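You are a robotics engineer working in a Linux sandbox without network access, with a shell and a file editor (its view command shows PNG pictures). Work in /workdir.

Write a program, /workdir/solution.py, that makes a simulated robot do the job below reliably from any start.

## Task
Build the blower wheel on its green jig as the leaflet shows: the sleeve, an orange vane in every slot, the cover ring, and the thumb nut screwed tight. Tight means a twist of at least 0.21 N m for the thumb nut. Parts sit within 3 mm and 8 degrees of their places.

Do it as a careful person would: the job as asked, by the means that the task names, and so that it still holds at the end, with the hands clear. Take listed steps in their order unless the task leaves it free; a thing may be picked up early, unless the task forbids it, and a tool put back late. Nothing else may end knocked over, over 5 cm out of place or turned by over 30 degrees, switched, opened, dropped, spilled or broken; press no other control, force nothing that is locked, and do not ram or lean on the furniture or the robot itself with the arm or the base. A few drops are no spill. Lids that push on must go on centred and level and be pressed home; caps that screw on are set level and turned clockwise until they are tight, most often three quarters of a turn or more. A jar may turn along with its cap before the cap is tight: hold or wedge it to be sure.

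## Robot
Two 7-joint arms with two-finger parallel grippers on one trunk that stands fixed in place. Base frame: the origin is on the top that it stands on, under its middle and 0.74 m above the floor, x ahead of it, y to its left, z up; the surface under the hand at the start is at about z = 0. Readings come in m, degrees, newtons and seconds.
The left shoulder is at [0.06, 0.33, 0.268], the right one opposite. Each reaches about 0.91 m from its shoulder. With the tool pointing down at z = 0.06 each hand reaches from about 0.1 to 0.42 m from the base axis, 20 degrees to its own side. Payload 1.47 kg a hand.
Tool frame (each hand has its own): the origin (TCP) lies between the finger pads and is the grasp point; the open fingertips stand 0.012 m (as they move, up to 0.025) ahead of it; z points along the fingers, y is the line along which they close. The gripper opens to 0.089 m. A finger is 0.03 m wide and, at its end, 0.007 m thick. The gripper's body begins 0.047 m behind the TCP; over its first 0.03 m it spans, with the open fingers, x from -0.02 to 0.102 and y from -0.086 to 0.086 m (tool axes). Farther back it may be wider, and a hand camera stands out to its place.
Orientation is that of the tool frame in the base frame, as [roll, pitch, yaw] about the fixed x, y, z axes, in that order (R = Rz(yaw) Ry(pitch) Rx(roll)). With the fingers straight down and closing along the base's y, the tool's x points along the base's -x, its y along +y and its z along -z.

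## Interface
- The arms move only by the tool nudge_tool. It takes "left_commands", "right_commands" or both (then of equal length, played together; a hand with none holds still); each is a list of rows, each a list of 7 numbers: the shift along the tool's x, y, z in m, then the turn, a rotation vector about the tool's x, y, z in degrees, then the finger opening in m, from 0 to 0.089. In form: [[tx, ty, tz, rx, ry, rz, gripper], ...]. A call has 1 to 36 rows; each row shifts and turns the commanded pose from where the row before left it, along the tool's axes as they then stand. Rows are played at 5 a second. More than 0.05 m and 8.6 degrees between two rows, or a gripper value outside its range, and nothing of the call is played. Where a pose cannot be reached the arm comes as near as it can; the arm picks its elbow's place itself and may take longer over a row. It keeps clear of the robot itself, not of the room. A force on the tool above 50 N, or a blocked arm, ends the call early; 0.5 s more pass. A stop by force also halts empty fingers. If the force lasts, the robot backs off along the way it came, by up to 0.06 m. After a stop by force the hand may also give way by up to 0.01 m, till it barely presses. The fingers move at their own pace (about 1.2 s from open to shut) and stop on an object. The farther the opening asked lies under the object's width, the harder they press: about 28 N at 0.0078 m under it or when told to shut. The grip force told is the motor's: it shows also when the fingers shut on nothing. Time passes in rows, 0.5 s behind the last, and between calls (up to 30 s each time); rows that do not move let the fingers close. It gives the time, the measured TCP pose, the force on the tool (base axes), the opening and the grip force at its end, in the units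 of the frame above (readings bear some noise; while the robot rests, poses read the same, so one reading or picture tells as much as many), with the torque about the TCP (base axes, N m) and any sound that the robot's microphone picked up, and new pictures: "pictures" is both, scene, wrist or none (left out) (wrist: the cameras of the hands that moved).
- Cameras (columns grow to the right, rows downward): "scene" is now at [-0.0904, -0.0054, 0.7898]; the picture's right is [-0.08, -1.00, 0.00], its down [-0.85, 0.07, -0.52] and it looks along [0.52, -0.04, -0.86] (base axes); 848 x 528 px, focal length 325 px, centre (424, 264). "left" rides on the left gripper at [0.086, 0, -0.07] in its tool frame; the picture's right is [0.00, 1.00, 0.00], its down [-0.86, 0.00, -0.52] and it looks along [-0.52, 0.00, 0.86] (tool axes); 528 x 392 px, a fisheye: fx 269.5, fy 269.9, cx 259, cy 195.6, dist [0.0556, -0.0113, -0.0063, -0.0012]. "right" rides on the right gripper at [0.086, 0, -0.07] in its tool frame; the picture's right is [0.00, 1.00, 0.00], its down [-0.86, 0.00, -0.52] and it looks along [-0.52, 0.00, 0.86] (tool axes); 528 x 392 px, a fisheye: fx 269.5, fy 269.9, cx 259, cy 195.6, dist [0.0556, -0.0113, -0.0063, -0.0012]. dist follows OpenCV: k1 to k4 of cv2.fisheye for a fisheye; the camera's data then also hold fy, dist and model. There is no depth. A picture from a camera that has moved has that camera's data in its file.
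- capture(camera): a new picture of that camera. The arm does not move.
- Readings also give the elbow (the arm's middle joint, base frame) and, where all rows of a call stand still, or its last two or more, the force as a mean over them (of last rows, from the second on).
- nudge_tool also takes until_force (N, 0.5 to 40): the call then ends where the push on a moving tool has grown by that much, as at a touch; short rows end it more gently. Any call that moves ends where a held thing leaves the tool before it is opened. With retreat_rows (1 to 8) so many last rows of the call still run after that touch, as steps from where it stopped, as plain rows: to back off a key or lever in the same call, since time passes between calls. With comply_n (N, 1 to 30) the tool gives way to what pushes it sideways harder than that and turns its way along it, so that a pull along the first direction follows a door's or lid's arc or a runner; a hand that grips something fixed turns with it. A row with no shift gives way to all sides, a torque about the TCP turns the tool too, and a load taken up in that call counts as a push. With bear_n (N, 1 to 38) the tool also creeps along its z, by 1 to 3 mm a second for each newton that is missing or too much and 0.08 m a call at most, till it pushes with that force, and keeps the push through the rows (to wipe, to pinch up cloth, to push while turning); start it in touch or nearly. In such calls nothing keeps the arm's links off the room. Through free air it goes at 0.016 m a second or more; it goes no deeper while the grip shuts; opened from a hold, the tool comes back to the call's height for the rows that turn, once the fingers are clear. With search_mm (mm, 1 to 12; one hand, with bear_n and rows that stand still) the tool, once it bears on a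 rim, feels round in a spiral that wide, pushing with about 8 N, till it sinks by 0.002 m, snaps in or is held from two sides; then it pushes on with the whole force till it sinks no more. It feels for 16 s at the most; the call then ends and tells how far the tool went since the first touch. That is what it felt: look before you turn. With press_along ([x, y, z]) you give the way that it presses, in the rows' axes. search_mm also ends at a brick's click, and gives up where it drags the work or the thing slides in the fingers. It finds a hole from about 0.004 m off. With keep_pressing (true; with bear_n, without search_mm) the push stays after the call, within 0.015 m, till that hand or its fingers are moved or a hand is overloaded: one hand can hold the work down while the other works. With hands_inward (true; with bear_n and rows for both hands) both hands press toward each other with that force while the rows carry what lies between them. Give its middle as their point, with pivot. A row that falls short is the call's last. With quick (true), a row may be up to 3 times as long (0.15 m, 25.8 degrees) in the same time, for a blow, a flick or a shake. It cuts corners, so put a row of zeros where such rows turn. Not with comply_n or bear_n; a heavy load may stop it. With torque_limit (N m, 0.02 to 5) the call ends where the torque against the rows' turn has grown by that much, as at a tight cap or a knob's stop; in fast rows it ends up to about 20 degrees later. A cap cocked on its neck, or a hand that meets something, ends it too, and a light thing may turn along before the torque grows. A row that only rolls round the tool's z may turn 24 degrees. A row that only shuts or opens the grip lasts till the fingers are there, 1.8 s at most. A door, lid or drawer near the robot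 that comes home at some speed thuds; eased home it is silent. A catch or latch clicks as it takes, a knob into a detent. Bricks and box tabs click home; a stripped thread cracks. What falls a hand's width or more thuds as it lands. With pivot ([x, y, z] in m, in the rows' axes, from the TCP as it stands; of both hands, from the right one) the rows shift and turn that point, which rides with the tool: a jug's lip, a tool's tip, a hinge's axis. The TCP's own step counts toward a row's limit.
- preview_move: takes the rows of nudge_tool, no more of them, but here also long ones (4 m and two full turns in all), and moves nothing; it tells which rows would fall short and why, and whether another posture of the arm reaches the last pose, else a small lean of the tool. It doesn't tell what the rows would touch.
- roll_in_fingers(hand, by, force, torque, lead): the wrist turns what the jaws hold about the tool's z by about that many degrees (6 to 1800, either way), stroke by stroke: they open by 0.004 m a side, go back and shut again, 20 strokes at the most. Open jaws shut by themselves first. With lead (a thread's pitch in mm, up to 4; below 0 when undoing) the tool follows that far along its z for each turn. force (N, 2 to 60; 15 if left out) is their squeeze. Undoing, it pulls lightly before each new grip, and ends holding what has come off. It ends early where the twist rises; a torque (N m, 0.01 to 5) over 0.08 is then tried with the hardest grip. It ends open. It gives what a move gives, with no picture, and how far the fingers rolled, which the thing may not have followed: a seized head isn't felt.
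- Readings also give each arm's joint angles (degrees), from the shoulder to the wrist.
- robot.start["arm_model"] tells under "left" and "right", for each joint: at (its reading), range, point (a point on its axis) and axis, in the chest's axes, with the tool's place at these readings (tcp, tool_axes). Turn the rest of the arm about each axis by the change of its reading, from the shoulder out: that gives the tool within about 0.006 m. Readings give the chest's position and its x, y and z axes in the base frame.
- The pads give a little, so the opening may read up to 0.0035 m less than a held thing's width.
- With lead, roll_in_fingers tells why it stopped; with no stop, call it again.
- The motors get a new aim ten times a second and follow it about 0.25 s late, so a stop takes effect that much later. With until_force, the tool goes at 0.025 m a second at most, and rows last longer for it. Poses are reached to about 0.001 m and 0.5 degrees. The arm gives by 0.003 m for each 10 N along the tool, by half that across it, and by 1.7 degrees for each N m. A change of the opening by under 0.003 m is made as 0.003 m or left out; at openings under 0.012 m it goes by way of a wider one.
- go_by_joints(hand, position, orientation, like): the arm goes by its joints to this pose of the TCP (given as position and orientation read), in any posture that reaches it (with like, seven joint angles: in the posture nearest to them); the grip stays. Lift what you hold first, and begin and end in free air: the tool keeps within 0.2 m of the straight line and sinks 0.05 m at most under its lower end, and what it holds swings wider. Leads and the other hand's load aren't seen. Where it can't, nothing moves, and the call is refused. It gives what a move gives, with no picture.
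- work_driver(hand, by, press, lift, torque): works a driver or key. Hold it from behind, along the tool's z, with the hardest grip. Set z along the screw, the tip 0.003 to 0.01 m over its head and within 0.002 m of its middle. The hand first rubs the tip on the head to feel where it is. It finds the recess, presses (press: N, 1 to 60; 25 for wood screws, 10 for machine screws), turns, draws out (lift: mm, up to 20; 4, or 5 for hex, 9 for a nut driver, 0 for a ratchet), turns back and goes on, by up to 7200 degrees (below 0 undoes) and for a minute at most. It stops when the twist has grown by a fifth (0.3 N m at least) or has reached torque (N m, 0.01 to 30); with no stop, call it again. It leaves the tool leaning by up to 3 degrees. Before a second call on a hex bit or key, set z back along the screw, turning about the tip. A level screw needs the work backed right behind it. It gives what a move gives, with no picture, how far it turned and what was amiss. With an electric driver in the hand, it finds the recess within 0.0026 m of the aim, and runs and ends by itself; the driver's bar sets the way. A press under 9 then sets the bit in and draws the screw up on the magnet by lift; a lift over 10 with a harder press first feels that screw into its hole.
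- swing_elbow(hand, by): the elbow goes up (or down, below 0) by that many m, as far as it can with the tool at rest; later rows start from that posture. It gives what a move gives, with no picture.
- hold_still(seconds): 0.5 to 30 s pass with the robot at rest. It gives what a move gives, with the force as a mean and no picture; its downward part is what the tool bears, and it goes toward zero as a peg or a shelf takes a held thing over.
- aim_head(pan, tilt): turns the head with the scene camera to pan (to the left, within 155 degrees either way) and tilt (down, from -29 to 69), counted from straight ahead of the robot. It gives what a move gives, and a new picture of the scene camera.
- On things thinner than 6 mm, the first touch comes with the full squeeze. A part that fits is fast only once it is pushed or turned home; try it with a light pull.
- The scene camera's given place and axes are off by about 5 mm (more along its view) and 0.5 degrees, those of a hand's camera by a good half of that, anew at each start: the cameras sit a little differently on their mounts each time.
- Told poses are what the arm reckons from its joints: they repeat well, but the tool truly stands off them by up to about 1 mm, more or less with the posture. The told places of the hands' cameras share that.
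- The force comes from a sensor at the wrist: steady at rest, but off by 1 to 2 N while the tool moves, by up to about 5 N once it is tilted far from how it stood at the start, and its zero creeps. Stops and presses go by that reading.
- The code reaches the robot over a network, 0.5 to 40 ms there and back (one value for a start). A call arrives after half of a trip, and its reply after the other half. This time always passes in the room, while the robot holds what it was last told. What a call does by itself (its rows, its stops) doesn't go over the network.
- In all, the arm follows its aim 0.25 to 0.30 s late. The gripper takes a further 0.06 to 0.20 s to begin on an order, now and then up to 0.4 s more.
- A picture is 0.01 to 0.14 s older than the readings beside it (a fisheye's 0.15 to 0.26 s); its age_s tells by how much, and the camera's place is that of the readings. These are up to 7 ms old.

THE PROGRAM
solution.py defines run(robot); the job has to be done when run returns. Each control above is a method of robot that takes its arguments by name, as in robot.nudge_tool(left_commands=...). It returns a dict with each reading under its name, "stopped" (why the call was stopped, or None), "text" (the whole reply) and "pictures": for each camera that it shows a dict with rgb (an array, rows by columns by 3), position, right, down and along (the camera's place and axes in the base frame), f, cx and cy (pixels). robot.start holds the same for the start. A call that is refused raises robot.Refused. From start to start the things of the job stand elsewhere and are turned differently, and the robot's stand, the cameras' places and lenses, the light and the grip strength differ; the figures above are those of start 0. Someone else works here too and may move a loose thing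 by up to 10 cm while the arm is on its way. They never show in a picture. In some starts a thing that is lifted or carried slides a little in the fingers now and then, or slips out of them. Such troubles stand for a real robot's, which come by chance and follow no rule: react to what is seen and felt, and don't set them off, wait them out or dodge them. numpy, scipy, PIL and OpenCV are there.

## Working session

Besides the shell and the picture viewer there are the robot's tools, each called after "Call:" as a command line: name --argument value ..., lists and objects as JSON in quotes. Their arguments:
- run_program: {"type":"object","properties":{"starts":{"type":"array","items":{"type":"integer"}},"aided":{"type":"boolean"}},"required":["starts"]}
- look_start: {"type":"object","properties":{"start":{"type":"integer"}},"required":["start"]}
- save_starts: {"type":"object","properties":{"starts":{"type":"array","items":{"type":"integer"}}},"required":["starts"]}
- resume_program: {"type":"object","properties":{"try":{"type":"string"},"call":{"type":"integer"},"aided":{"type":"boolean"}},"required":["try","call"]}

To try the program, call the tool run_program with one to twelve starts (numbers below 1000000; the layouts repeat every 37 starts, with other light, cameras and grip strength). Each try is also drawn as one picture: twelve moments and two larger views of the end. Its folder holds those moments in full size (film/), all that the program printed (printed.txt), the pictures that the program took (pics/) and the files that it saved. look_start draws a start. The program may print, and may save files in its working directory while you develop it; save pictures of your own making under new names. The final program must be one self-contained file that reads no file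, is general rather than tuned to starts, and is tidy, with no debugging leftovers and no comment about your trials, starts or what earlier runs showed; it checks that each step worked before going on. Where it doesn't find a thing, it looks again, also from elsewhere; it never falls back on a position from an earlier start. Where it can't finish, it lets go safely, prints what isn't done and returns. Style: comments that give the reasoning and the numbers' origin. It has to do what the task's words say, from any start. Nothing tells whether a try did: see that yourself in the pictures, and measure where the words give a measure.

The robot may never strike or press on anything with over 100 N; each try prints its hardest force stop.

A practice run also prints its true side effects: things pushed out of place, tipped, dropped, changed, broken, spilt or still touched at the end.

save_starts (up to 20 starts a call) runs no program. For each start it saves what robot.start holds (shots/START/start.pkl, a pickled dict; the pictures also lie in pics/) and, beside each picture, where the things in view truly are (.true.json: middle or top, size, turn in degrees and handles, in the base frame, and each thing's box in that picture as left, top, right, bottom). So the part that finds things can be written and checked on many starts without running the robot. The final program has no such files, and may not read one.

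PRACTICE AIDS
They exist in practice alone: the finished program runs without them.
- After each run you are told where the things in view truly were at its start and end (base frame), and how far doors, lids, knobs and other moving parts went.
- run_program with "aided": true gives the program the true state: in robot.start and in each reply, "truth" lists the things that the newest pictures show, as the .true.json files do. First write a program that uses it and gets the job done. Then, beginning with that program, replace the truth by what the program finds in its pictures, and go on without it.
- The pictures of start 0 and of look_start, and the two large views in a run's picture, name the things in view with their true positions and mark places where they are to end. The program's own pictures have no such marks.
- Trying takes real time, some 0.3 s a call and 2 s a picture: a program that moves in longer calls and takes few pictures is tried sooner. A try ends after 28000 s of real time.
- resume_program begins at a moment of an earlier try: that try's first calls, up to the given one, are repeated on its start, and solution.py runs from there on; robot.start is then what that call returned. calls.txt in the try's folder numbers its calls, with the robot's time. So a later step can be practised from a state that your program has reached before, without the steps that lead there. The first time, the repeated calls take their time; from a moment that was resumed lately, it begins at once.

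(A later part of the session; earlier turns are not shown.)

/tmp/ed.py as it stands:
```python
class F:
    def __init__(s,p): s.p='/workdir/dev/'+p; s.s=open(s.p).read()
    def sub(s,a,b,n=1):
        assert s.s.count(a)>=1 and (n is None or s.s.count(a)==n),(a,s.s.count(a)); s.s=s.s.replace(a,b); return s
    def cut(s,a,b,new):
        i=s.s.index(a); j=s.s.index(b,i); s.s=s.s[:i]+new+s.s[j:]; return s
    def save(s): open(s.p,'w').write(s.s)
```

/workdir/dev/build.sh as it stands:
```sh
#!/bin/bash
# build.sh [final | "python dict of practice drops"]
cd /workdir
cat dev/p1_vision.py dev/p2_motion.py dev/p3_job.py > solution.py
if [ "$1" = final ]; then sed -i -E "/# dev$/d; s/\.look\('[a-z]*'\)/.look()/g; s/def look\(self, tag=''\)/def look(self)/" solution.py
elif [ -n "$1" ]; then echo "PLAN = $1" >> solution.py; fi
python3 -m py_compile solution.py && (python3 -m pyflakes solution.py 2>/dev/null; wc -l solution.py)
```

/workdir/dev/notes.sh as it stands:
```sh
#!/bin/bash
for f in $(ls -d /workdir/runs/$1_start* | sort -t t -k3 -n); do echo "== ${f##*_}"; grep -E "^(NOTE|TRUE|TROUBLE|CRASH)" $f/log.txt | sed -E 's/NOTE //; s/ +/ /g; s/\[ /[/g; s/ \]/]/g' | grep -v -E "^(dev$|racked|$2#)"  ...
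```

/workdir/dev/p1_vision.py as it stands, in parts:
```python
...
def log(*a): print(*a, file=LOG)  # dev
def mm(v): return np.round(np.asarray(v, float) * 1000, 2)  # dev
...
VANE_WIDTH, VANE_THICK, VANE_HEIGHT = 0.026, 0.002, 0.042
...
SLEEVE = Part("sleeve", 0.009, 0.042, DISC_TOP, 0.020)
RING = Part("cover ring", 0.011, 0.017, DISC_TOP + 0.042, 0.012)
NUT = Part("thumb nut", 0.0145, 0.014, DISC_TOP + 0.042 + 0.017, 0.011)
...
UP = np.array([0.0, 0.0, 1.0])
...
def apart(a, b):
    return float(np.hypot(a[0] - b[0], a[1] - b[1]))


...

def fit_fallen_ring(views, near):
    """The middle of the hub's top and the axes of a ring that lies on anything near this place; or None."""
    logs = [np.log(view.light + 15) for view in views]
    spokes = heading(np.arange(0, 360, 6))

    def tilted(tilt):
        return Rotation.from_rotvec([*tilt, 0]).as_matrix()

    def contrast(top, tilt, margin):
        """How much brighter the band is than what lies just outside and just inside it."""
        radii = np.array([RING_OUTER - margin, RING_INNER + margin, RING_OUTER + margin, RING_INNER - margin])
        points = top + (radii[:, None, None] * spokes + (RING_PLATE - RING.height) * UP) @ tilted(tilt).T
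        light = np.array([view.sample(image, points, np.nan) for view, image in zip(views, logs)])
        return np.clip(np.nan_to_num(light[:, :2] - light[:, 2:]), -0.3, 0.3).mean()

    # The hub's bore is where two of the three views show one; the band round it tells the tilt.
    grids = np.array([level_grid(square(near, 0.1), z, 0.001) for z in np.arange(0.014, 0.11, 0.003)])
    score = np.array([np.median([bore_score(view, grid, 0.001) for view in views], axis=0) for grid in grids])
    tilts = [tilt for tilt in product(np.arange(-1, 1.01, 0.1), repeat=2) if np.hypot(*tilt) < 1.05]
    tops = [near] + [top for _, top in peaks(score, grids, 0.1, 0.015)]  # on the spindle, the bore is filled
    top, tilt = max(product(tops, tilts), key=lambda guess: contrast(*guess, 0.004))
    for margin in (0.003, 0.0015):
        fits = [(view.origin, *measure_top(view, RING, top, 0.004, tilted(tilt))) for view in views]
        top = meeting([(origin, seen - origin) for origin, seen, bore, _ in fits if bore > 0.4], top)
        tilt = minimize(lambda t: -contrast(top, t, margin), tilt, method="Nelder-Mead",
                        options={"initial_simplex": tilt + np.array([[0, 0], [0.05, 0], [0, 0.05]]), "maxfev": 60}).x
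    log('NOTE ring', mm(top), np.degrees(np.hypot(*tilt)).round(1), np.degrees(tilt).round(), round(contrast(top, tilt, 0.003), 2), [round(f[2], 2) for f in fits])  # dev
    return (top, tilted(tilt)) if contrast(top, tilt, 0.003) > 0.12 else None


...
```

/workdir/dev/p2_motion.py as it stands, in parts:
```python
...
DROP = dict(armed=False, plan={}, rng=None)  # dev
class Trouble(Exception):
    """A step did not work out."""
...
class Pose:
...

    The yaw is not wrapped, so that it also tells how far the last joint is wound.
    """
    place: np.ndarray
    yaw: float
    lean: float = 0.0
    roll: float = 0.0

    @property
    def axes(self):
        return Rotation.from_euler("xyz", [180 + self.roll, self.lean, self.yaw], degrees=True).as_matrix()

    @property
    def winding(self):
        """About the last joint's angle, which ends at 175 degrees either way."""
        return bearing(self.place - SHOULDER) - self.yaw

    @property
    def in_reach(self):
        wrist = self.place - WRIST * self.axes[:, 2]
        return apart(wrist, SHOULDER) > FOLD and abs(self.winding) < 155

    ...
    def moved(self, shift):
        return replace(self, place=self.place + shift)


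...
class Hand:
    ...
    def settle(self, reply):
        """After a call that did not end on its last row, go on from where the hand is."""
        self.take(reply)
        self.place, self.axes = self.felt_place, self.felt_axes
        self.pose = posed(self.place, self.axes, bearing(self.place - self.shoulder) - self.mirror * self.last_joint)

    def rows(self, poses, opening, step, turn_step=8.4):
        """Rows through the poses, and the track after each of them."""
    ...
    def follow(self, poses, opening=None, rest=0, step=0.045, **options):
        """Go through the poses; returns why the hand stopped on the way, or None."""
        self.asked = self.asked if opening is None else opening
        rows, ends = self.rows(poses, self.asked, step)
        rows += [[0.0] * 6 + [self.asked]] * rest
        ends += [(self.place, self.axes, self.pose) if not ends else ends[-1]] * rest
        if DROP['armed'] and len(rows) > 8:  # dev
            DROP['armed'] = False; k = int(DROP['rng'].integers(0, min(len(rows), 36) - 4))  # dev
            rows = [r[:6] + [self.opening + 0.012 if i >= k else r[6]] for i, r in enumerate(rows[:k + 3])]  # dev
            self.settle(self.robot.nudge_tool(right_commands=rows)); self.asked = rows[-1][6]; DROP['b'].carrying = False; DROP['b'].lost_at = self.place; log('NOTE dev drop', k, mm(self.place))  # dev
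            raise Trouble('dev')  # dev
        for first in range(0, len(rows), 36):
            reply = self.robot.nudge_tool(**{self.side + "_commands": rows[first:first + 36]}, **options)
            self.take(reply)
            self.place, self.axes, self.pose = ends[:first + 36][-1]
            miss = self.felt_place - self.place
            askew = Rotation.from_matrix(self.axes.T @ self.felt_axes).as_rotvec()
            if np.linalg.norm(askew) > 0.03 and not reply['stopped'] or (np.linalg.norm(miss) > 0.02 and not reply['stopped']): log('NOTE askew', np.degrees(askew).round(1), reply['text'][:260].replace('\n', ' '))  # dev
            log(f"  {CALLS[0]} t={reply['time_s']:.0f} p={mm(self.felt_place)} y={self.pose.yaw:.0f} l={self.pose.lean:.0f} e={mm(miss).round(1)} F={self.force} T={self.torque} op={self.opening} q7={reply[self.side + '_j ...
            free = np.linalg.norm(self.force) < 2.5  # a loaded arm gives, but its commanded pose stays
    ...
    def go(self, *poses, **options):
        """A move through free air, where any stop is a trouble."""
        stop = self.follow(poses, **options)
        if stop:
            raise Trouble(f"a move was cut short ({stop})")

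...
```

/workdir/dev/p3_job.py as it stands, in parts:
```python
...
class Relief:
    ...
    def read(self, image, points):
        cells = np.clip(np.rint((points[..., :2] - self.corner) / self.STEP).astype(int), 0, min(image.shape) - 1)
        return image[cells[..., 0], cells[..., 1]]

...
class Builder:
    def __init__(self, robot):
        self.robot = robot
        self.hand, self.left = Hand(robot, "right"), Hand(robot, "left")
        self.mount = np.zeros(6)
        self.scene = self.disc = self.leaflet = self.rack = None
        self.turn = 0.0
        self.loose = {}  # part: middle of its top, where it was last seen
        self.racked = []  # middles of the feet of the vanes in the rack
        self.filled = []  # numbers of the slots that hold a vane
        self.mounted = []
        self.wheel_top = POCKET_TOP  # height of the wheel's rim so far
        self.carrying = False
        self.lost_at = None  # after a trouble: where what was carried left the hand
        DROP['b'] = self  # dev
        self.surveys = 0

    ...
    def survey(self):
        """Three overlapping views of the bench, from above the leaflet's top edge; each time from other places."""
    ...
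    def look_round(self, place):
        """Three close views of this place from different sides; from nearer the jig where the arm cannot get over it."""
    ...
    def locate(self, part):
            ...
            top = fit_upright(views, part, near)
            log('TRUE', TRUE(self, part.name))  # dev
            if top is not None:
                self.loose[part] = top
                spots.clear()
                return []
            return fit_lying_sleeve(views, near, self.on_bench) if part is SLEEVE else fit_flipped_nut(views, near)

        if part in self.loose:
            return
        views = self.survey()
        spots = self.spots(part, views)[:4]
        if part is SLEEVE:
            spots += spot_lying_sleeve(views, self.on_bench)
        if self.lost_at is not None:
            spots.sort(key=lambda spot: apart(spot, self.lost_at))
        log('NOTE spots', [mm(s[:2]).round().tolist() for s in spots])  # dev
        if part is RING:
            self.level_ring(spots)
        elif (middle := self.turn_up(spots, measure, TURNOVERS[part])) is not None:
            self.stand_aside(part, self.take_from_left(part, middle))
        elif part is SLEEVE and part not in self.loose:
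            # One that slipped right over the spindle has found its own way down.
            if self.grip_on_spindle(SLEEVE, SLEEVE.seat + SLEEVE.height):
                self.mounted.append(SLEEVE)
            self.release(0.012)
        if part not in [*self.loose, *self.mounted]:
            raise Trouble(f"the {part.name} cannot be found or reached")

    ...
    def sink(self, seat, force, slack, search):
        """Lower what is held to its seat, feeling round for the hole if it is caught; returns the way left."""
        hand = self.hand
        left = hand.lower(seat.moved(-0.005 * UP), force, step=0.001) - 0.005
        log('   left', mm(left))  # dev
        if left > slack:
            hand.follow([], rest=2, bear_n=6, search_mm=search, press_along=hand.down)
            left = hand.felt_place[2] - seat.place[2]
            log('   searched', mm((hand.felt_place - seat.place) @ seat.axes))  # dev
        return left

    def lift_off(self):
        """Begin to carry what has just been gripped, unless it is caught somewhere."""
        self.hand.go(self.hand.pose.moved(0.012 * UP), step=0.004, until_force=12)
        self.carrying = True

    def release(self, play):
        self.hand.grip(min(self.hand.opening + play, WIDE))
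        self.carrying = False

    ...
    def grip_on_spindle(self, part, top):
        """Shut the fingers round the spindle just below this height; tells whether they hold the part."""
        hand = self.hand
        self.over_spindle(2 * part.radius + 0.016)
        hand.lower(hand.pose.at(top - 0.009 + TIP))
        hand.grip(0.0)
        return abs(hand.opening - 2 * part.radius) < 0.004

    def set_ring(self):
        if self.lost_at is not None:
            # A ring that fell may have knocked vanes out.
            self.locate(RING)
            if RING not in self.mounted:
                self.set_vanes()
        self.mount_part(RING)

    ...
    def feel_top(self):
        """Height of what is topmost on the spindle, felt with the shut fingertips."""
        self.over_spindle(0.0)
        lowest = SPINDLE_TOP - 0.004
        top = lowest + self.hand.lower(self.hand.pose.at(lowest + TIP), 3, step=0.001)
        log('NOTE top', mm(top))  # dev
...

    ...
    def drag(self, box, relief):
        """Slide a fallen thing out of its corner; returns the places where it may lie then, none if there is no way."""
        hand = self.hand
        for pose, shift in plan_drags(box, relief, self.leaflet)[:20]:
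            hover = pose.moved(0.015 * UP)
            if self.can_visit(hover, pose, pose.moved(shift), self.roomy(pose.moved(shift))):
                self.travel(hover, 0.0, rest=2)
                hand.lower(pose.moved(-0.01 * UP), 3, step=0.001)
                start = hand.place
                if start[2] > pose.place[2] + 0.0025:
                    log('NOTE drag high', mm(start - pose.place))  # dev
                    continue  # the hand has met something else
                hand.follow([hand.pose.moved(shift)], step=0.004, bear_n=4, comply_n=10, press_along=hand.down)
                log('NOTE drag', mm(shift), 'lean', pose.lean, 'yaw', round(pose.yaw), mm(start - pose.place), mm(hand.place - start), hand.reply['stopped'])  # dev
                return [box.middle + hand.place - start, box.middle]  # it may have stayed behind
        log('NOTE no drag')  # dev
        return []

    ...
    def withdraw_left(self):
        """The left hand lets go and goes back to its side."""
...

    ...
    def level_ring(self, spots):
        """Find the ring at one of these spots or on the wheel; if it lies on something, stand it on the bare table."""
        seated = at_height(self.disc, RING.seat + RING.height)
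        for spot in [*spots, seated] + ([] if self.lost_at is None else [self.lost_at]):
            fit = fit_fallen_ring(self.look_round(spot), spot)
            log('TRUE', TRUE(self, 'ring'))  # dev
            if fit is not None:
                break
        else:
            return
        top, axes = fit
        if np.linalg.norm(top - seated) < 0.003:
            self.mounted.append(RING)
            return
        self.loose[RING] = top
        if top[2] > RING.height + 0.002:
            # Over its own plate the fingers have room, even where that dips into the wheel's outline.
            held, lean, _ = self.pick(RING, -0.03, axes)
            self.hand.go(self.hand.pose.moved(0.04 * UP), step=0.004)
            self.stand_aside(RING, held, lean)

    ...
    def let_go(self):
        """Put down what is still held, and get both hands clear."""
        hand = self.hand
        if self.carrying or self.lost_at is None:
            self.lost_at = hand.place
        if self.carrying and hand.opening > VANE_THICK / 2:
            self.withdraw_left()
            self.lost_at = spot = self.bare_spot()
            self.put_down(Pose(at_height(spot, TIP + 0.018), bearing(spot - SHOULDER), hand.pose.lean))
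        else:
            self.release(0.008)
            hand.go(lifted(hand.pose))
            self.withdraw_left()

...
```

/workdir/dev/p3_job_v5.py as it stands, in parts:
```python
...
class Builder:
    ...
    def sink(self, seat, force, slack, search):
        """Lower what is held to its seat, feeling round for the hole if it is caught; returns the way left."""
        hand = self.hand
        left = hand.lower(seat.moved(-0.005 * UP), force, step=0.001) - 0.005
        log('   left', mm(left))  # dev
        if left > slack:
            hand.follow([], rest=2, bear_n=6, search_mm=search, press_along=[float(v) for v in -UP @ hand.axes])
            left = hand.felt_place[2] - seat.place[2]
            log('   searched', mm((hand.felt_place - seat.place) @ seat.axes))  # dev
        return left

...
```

View /workdir/runs/041_start57/film.png

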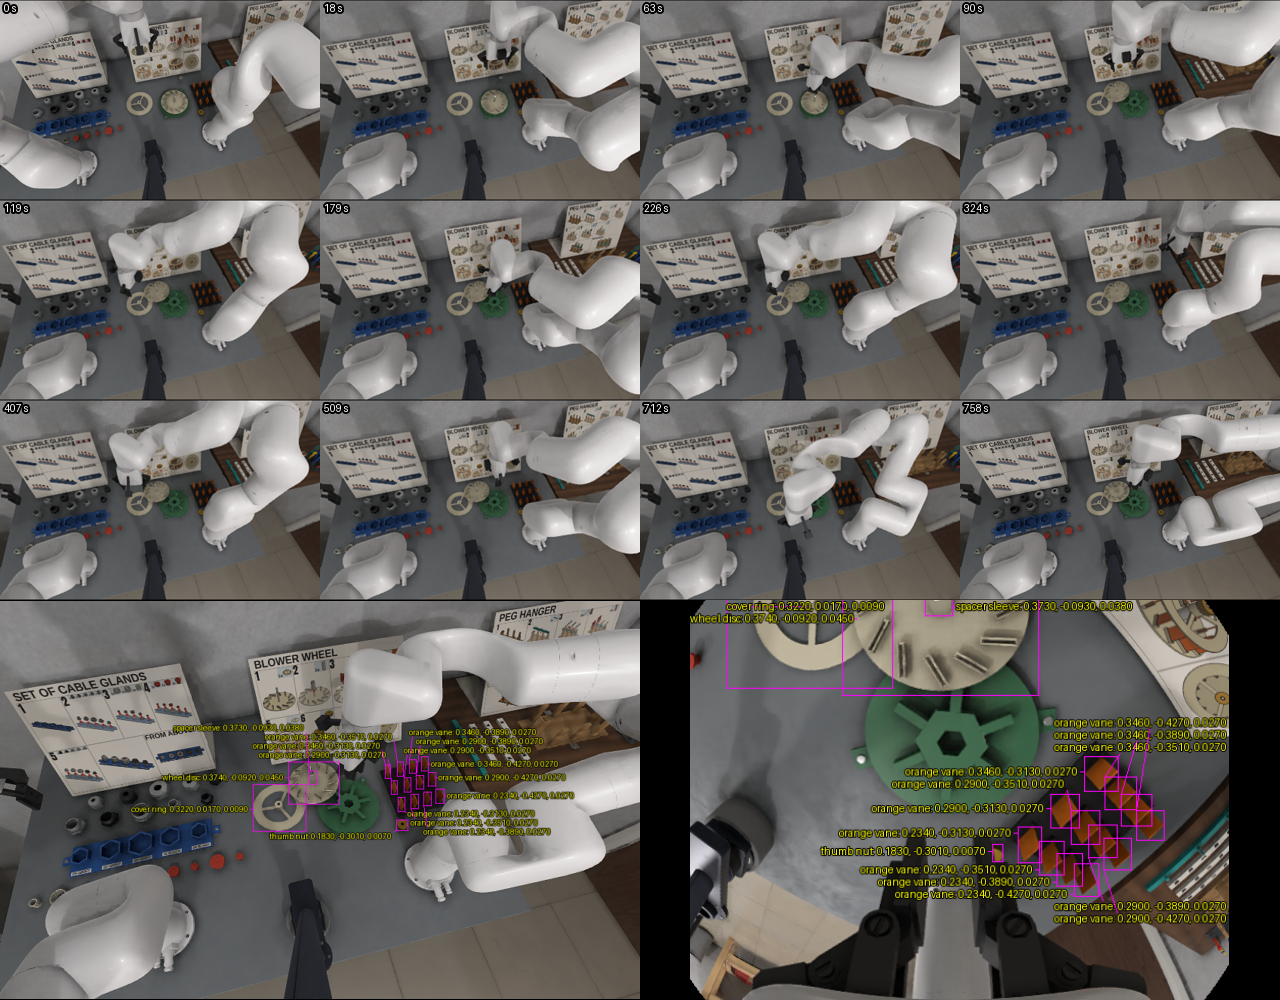

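```bash
cd /workdir; cat > /tmp/e1.py <<'EOF'
exec(open('/tmp/ed.py').read())
f=F('p3_job.py')
f.sub('''        self.carrying = False
        self.lost_at = None  #''','''        self.carried = 0.0  # width of what the right hand has lifted
        self.lost_at = None  #''')
f.sub('''until_force=12)
        self.carrying = True
''','''until_force=12)
        self.carried = self.hand.opening
''')
f.sub('''WIDE))
        self.carrying = False
''','''WIDE))
        self.carried = 0.0
''')
f.sub('''        self.carrying = True
        self.withdraw_left()
        return (top''','''        self.carried = hand.opening
        self.withdraw_left()
        return (top''')
f.sub('''        if self.carrying or self.lost_at is None:
            self.lost_at = hand.place
        if self.carrying and hand.opening > VANE_THICK / 2:
            self.withdraw_left()
''','''        if self.carried or self.lost_at is None:
            self.lost_at = hand.place
        # Fingers that have lost a part may have shut on something else, such as the spindle.
        if self.carried and abs(hand.opening - self.carried) < VANE_THICK / 2:
            self.carried = 0.0
            self.withdraw_left()
            self.lift_off()
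''')
f.sub('''                hand.follow([hand.pose.moved(shift)], step=0.004, bear_n=4, comply_n=10, press_along=hand.down)
''','''                hand.go(hand.pose.moved(-0.0015 * UP), step=0.001)  # the arm's give makes this some 5 N
                log('NOTE pressed', hand.force)  # dev
                hand.follow([hand.pose.moved(shift)], step=0.004, until_force=10)
''')
f.sub("press_along=hand.down","press_along=[float(v) for v in -UP @ hand.axes]")
f.sub('''        if part in self.loose:
            return
        views = self.survey()''','''        if part in self.loose:
            return
        if self.lost_at is not None and apart(self.lost_at, self.disc) < 0.03 and self.slid_home(part):
            self.mounted.append(part)
            return
        views = self.survey()''')
f.cut('''        elif part is SLEEVE and part not in self.loose:''','''        if part not in [*self.loose, *self.mounted]:''','')
f.sub('''    def set_ring(self):''','''    def slid_home(self, part):
        """Whether a sleeve or nut that slipped over the spindle has found its own way down; the ring is looked at instead."""
        if part is RING:
            return False
        home = self.grip_on_spindle(part, self.feel_top() if part is NUT else part.seat + part.height)
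        self.release(0.012)
        return home

    def set_ring(self):''')
f.save()
F('p2_motion.py').sub('''    @property
    def down(self):
        """Straight down, in the tool's axes."""
        return [float(v) for v in -UP @ self.axes]

''','').sub("DROP['b'].carrying = False","DROP['b'].carried = 0.0").save()
EOF
python3 /tmp/e1.py; grep -n "carrying" dev/p[23]_[mj][a-z]*.py; dev/notes.sh 041 "TRUE|fit|spots|vise|top|rolled|spokes|pinch ready|DONE|upright|sleeve" 150 40 | grep -v "^TROUBLE dev" | cut -c1-130 | sed '/== start57/,/== start64/d' | sed -E 's/ lean/ l/; s/ roll/ r/; s/ beyond.*//; s/dev drop [0-9]+/DROP/' | tr '\n' ';' | sed 's/==/\n==/g'
```

```text
dev/p3_job_v5.py:141:        self.carrying = False
dev/p3_job_v5.py:392:        self.carrying = True
dev/p3_job_v5.py:412:        self.carrying = False
dev/p3_job_v5.py:594:        self.carrying = True
dev/p3_job_v5.py:676:                self.carrying, spots[:] = False, [pinch.box.middle]
dev/p3_job_v5.py:695:        self.carrying = True
dev/p3_job_v5.py:767:        self.carrying = True
dev/p3_job_v5.py:823:        self.carrying = True
dev/p3_job_v5.py:865:        if self.carrying or self.lost_at is None:
dev/p3_job_v5.py:867:        if self.carrying and hand.opening > VANE_THICK / 2:

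== start39;DROP [306. -280.5 165.];pinch ax 2 l -15 r 0 op 54.0 short 0.38;TROUBLE it slipped out of the fingers;pinch ax 0 l -15 r 0 op 38.0 short 0.03;DROP [325.2 -146.2 135.4];DROP [289.7 -163.4 165.3];no pinch;no drag;clearing 1;clearing 0;pinch ax 0 l -15 r 0 op 38.0 short -0.37;
== start40;DROP [253.7 -225.6 135.6];pinch ax 0 l -15 r 0 op 38.0 short 0.48;DROP [299.5 -295.4 165.];DROP [295.9 -312.6 165.1];DROP [275.1 -145.9 105.6];pinch ax 2 l -15 r 0 op 54.0 short 0.99;DROP [308. -339.9 165.];pinch ax 2 l 15 r -5 op 54.0 short 0.13;pinch ax 2 l -15 r 0 op 54.0 short 0.27;
== start42;DROP [248.8 -215. 165.];pinch ax 0 l 15 r 0 op 38.0 short 1.23;DROP [267. -204.2 165.5];DROP [275.2 -96.1 135.5];pinch ax 2 l -15 r 0 op 54.0 short 1.11;DROP [235.3 -146.8 164.6];no pinch;drag [-48.86 -17.79 0.] l 0 yaw 75 [0.32 0.61 -0.66] [-47.8 -17.1 0.] None;
== start45;DROP [279.7 -331.7 164.6];pinch ax 0 l 15 r -14 op 34.0 short 2.04;pinch ax 0 l 15 r -14 op 31.0 short 0.93;pinch failed 0.0;no pinch;drag [114.24 20.14 0.] l 0 yaw 0 [0.4 -0.41 -0.42] [53.6 10.1 -7.2] stopped in row 16 (right hand): the force on the tool passe;pinch ax 0 l 15 r -12 op 31.0 short 0.02;DROP [284.5 -387.2 165.3];pinch ax 0 l 15 r 0 op 38.0 short 1.22;DROP [324.7 -253.6 105.2];DROP [282.8 -188.2 164.8];pinch ax 2 l -15 r 0 op 54.0 short 0.63;DROP [332.5 -363.8 165.];pinch ax 0 l -15 r 0 op 38.0 short 0.34;
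== start49;DROP [286. -386.9 164.3];pinch ax 1 l -15 r 0 op 14.0 short -0.83;DROP [341.6 -274.7 164.7];no pinch;drag [60. 0. 0.] l 0 yaw 0 [0.83 0.02 -0.96] [58.8 -0.5 0.] None;pinch ax 0 l -15 r 0 op 38.0 short -0.26;DROP [283.4 -138.7 165.];DROP [341.8 -361.4 164.7];pinch ax 0 l 15 r 0 op 38.0 short 0.4;pinch failed 0.0;pinch ax 2 l -15 r 0 op 50.0 short 0.69;
== start51;DROP [274.1 -208.5 164.5];pinch ax 0 l -15 r 0 op 38.0 short 0.49;DROP [308.7 -278.8 165.3];no pinch;drag [116. 0. 0.] l 0 yaw 0 [0.31 0.12 -0.66] [115.9 -0.2 -2.] None;pinch ax 0 l -15 r 0 op 38.0 short 0.58;DROP [304.3 -70.6 164.1];DROP [272.9 -100.5 165.3];pinch ax 2 l -15 r 0 op 54.0 short 0.98;TROUBLE the thumb nut is no longer where it was seen;
== start54;DROP [274.2 -233. 106.1];pinch ax 0 l -15 r -4 op 38.0 short -0.21;DROP [324.3 -204.2 105.6];DROP [302.8 -125.9 105.9];pinch ax 2 l 28 r 0 op 54.0 short 0.15;TROUBLE it slipped out of the fingers;DROP [272.5 -114. 165.1];pinch ax 2 l 15 r 0 op 47.0 short 0.49;DROP [334. -277.5 164.9];pinch ax 0 l -15 r 0 op 38.0 short 0.12;pinch failed 0.0;DROP [334.5 -216.2 165.1];pinch ax 0 l -24 r 0 op 38.0 short 0.19;DROP [340.8 -275.3 165.7];pinch ax 1 l -24 r 0 op 14.0 short -0.42;DROP [272.1 -114.6 135.5];pinch ax 0 l 15 r 0 op 31.0 short 1.0;
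== start72;DROP [296.5 -236. 164.1];pinch ax 0 l -15 r -8 op 31.0 short 0.39;DROP [345.7 -313.7 164.7];DROP [324.2 -284.8 164.9];pinch ax 0 l 15 r 0 op 38.0 short -0.17;pinch failed 0.002;pinch ax 1 l 15 r 0 op 14.0 short -0.15;
```

```bash
cd /workdir; cat > /tmp/e1.py <<'EOF'
exec(open('/tmp/ed.py').read())
F('p1_vision.py').sub('''def fit_fallen_ring(views, near):
    """The middle of the hub's top and the axes of a ring that lies on anything near this place; or None."""''','''def fit_fallen_ring(views, near, seated):
    """The middle of the hub's top and the axes of a ring that lies on anything near this place, or is seated; or None."""''').sub("tops = [near] + [top","tops = [seated] + [top").save()
F('p3_job.py').sub("fit_fallen_ring(self.look_round(spot), spot)","fit_fallen_ring(self.look_round(spot), spot, seated)").save()
F('p2_motion.py').cut("        if DROP['armed'] and len(rows) > 8:","        for first in range(0, len(rows), 36):",'''        if DROP['armed'] and len(rows) > 8 and ('until_force' in options or DROP['rng'].random() < 0.55):  # dev
            DROP['armed'] = False; k = int(DROP['rng'].integers(0, len(rows) - 6)); rows = rows[:k] + [r[:6] + [self.opening + 0.008] for r in rows[k:k + 3]]  # dev
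            for first in range(0, len(rows), 36): self.robot.nudge_tool(right_commands=rows[first:first + 36], **options)  # dev
            self.settle(self.robot.nudge_tool(right_commands=[[0.0] * 7] * 2)); log('NOTE dev drop', k, mm(self.place), self.opening)  # dev
            raise Trouble('dev')  # dev
''').save()
EOF
python3 /tmp/e1.py; dev/build.sh "{'vane':1,'sleeve':1,'cover ring':1,'thumb nut':1}"
```

```text
1847 solution.py
```

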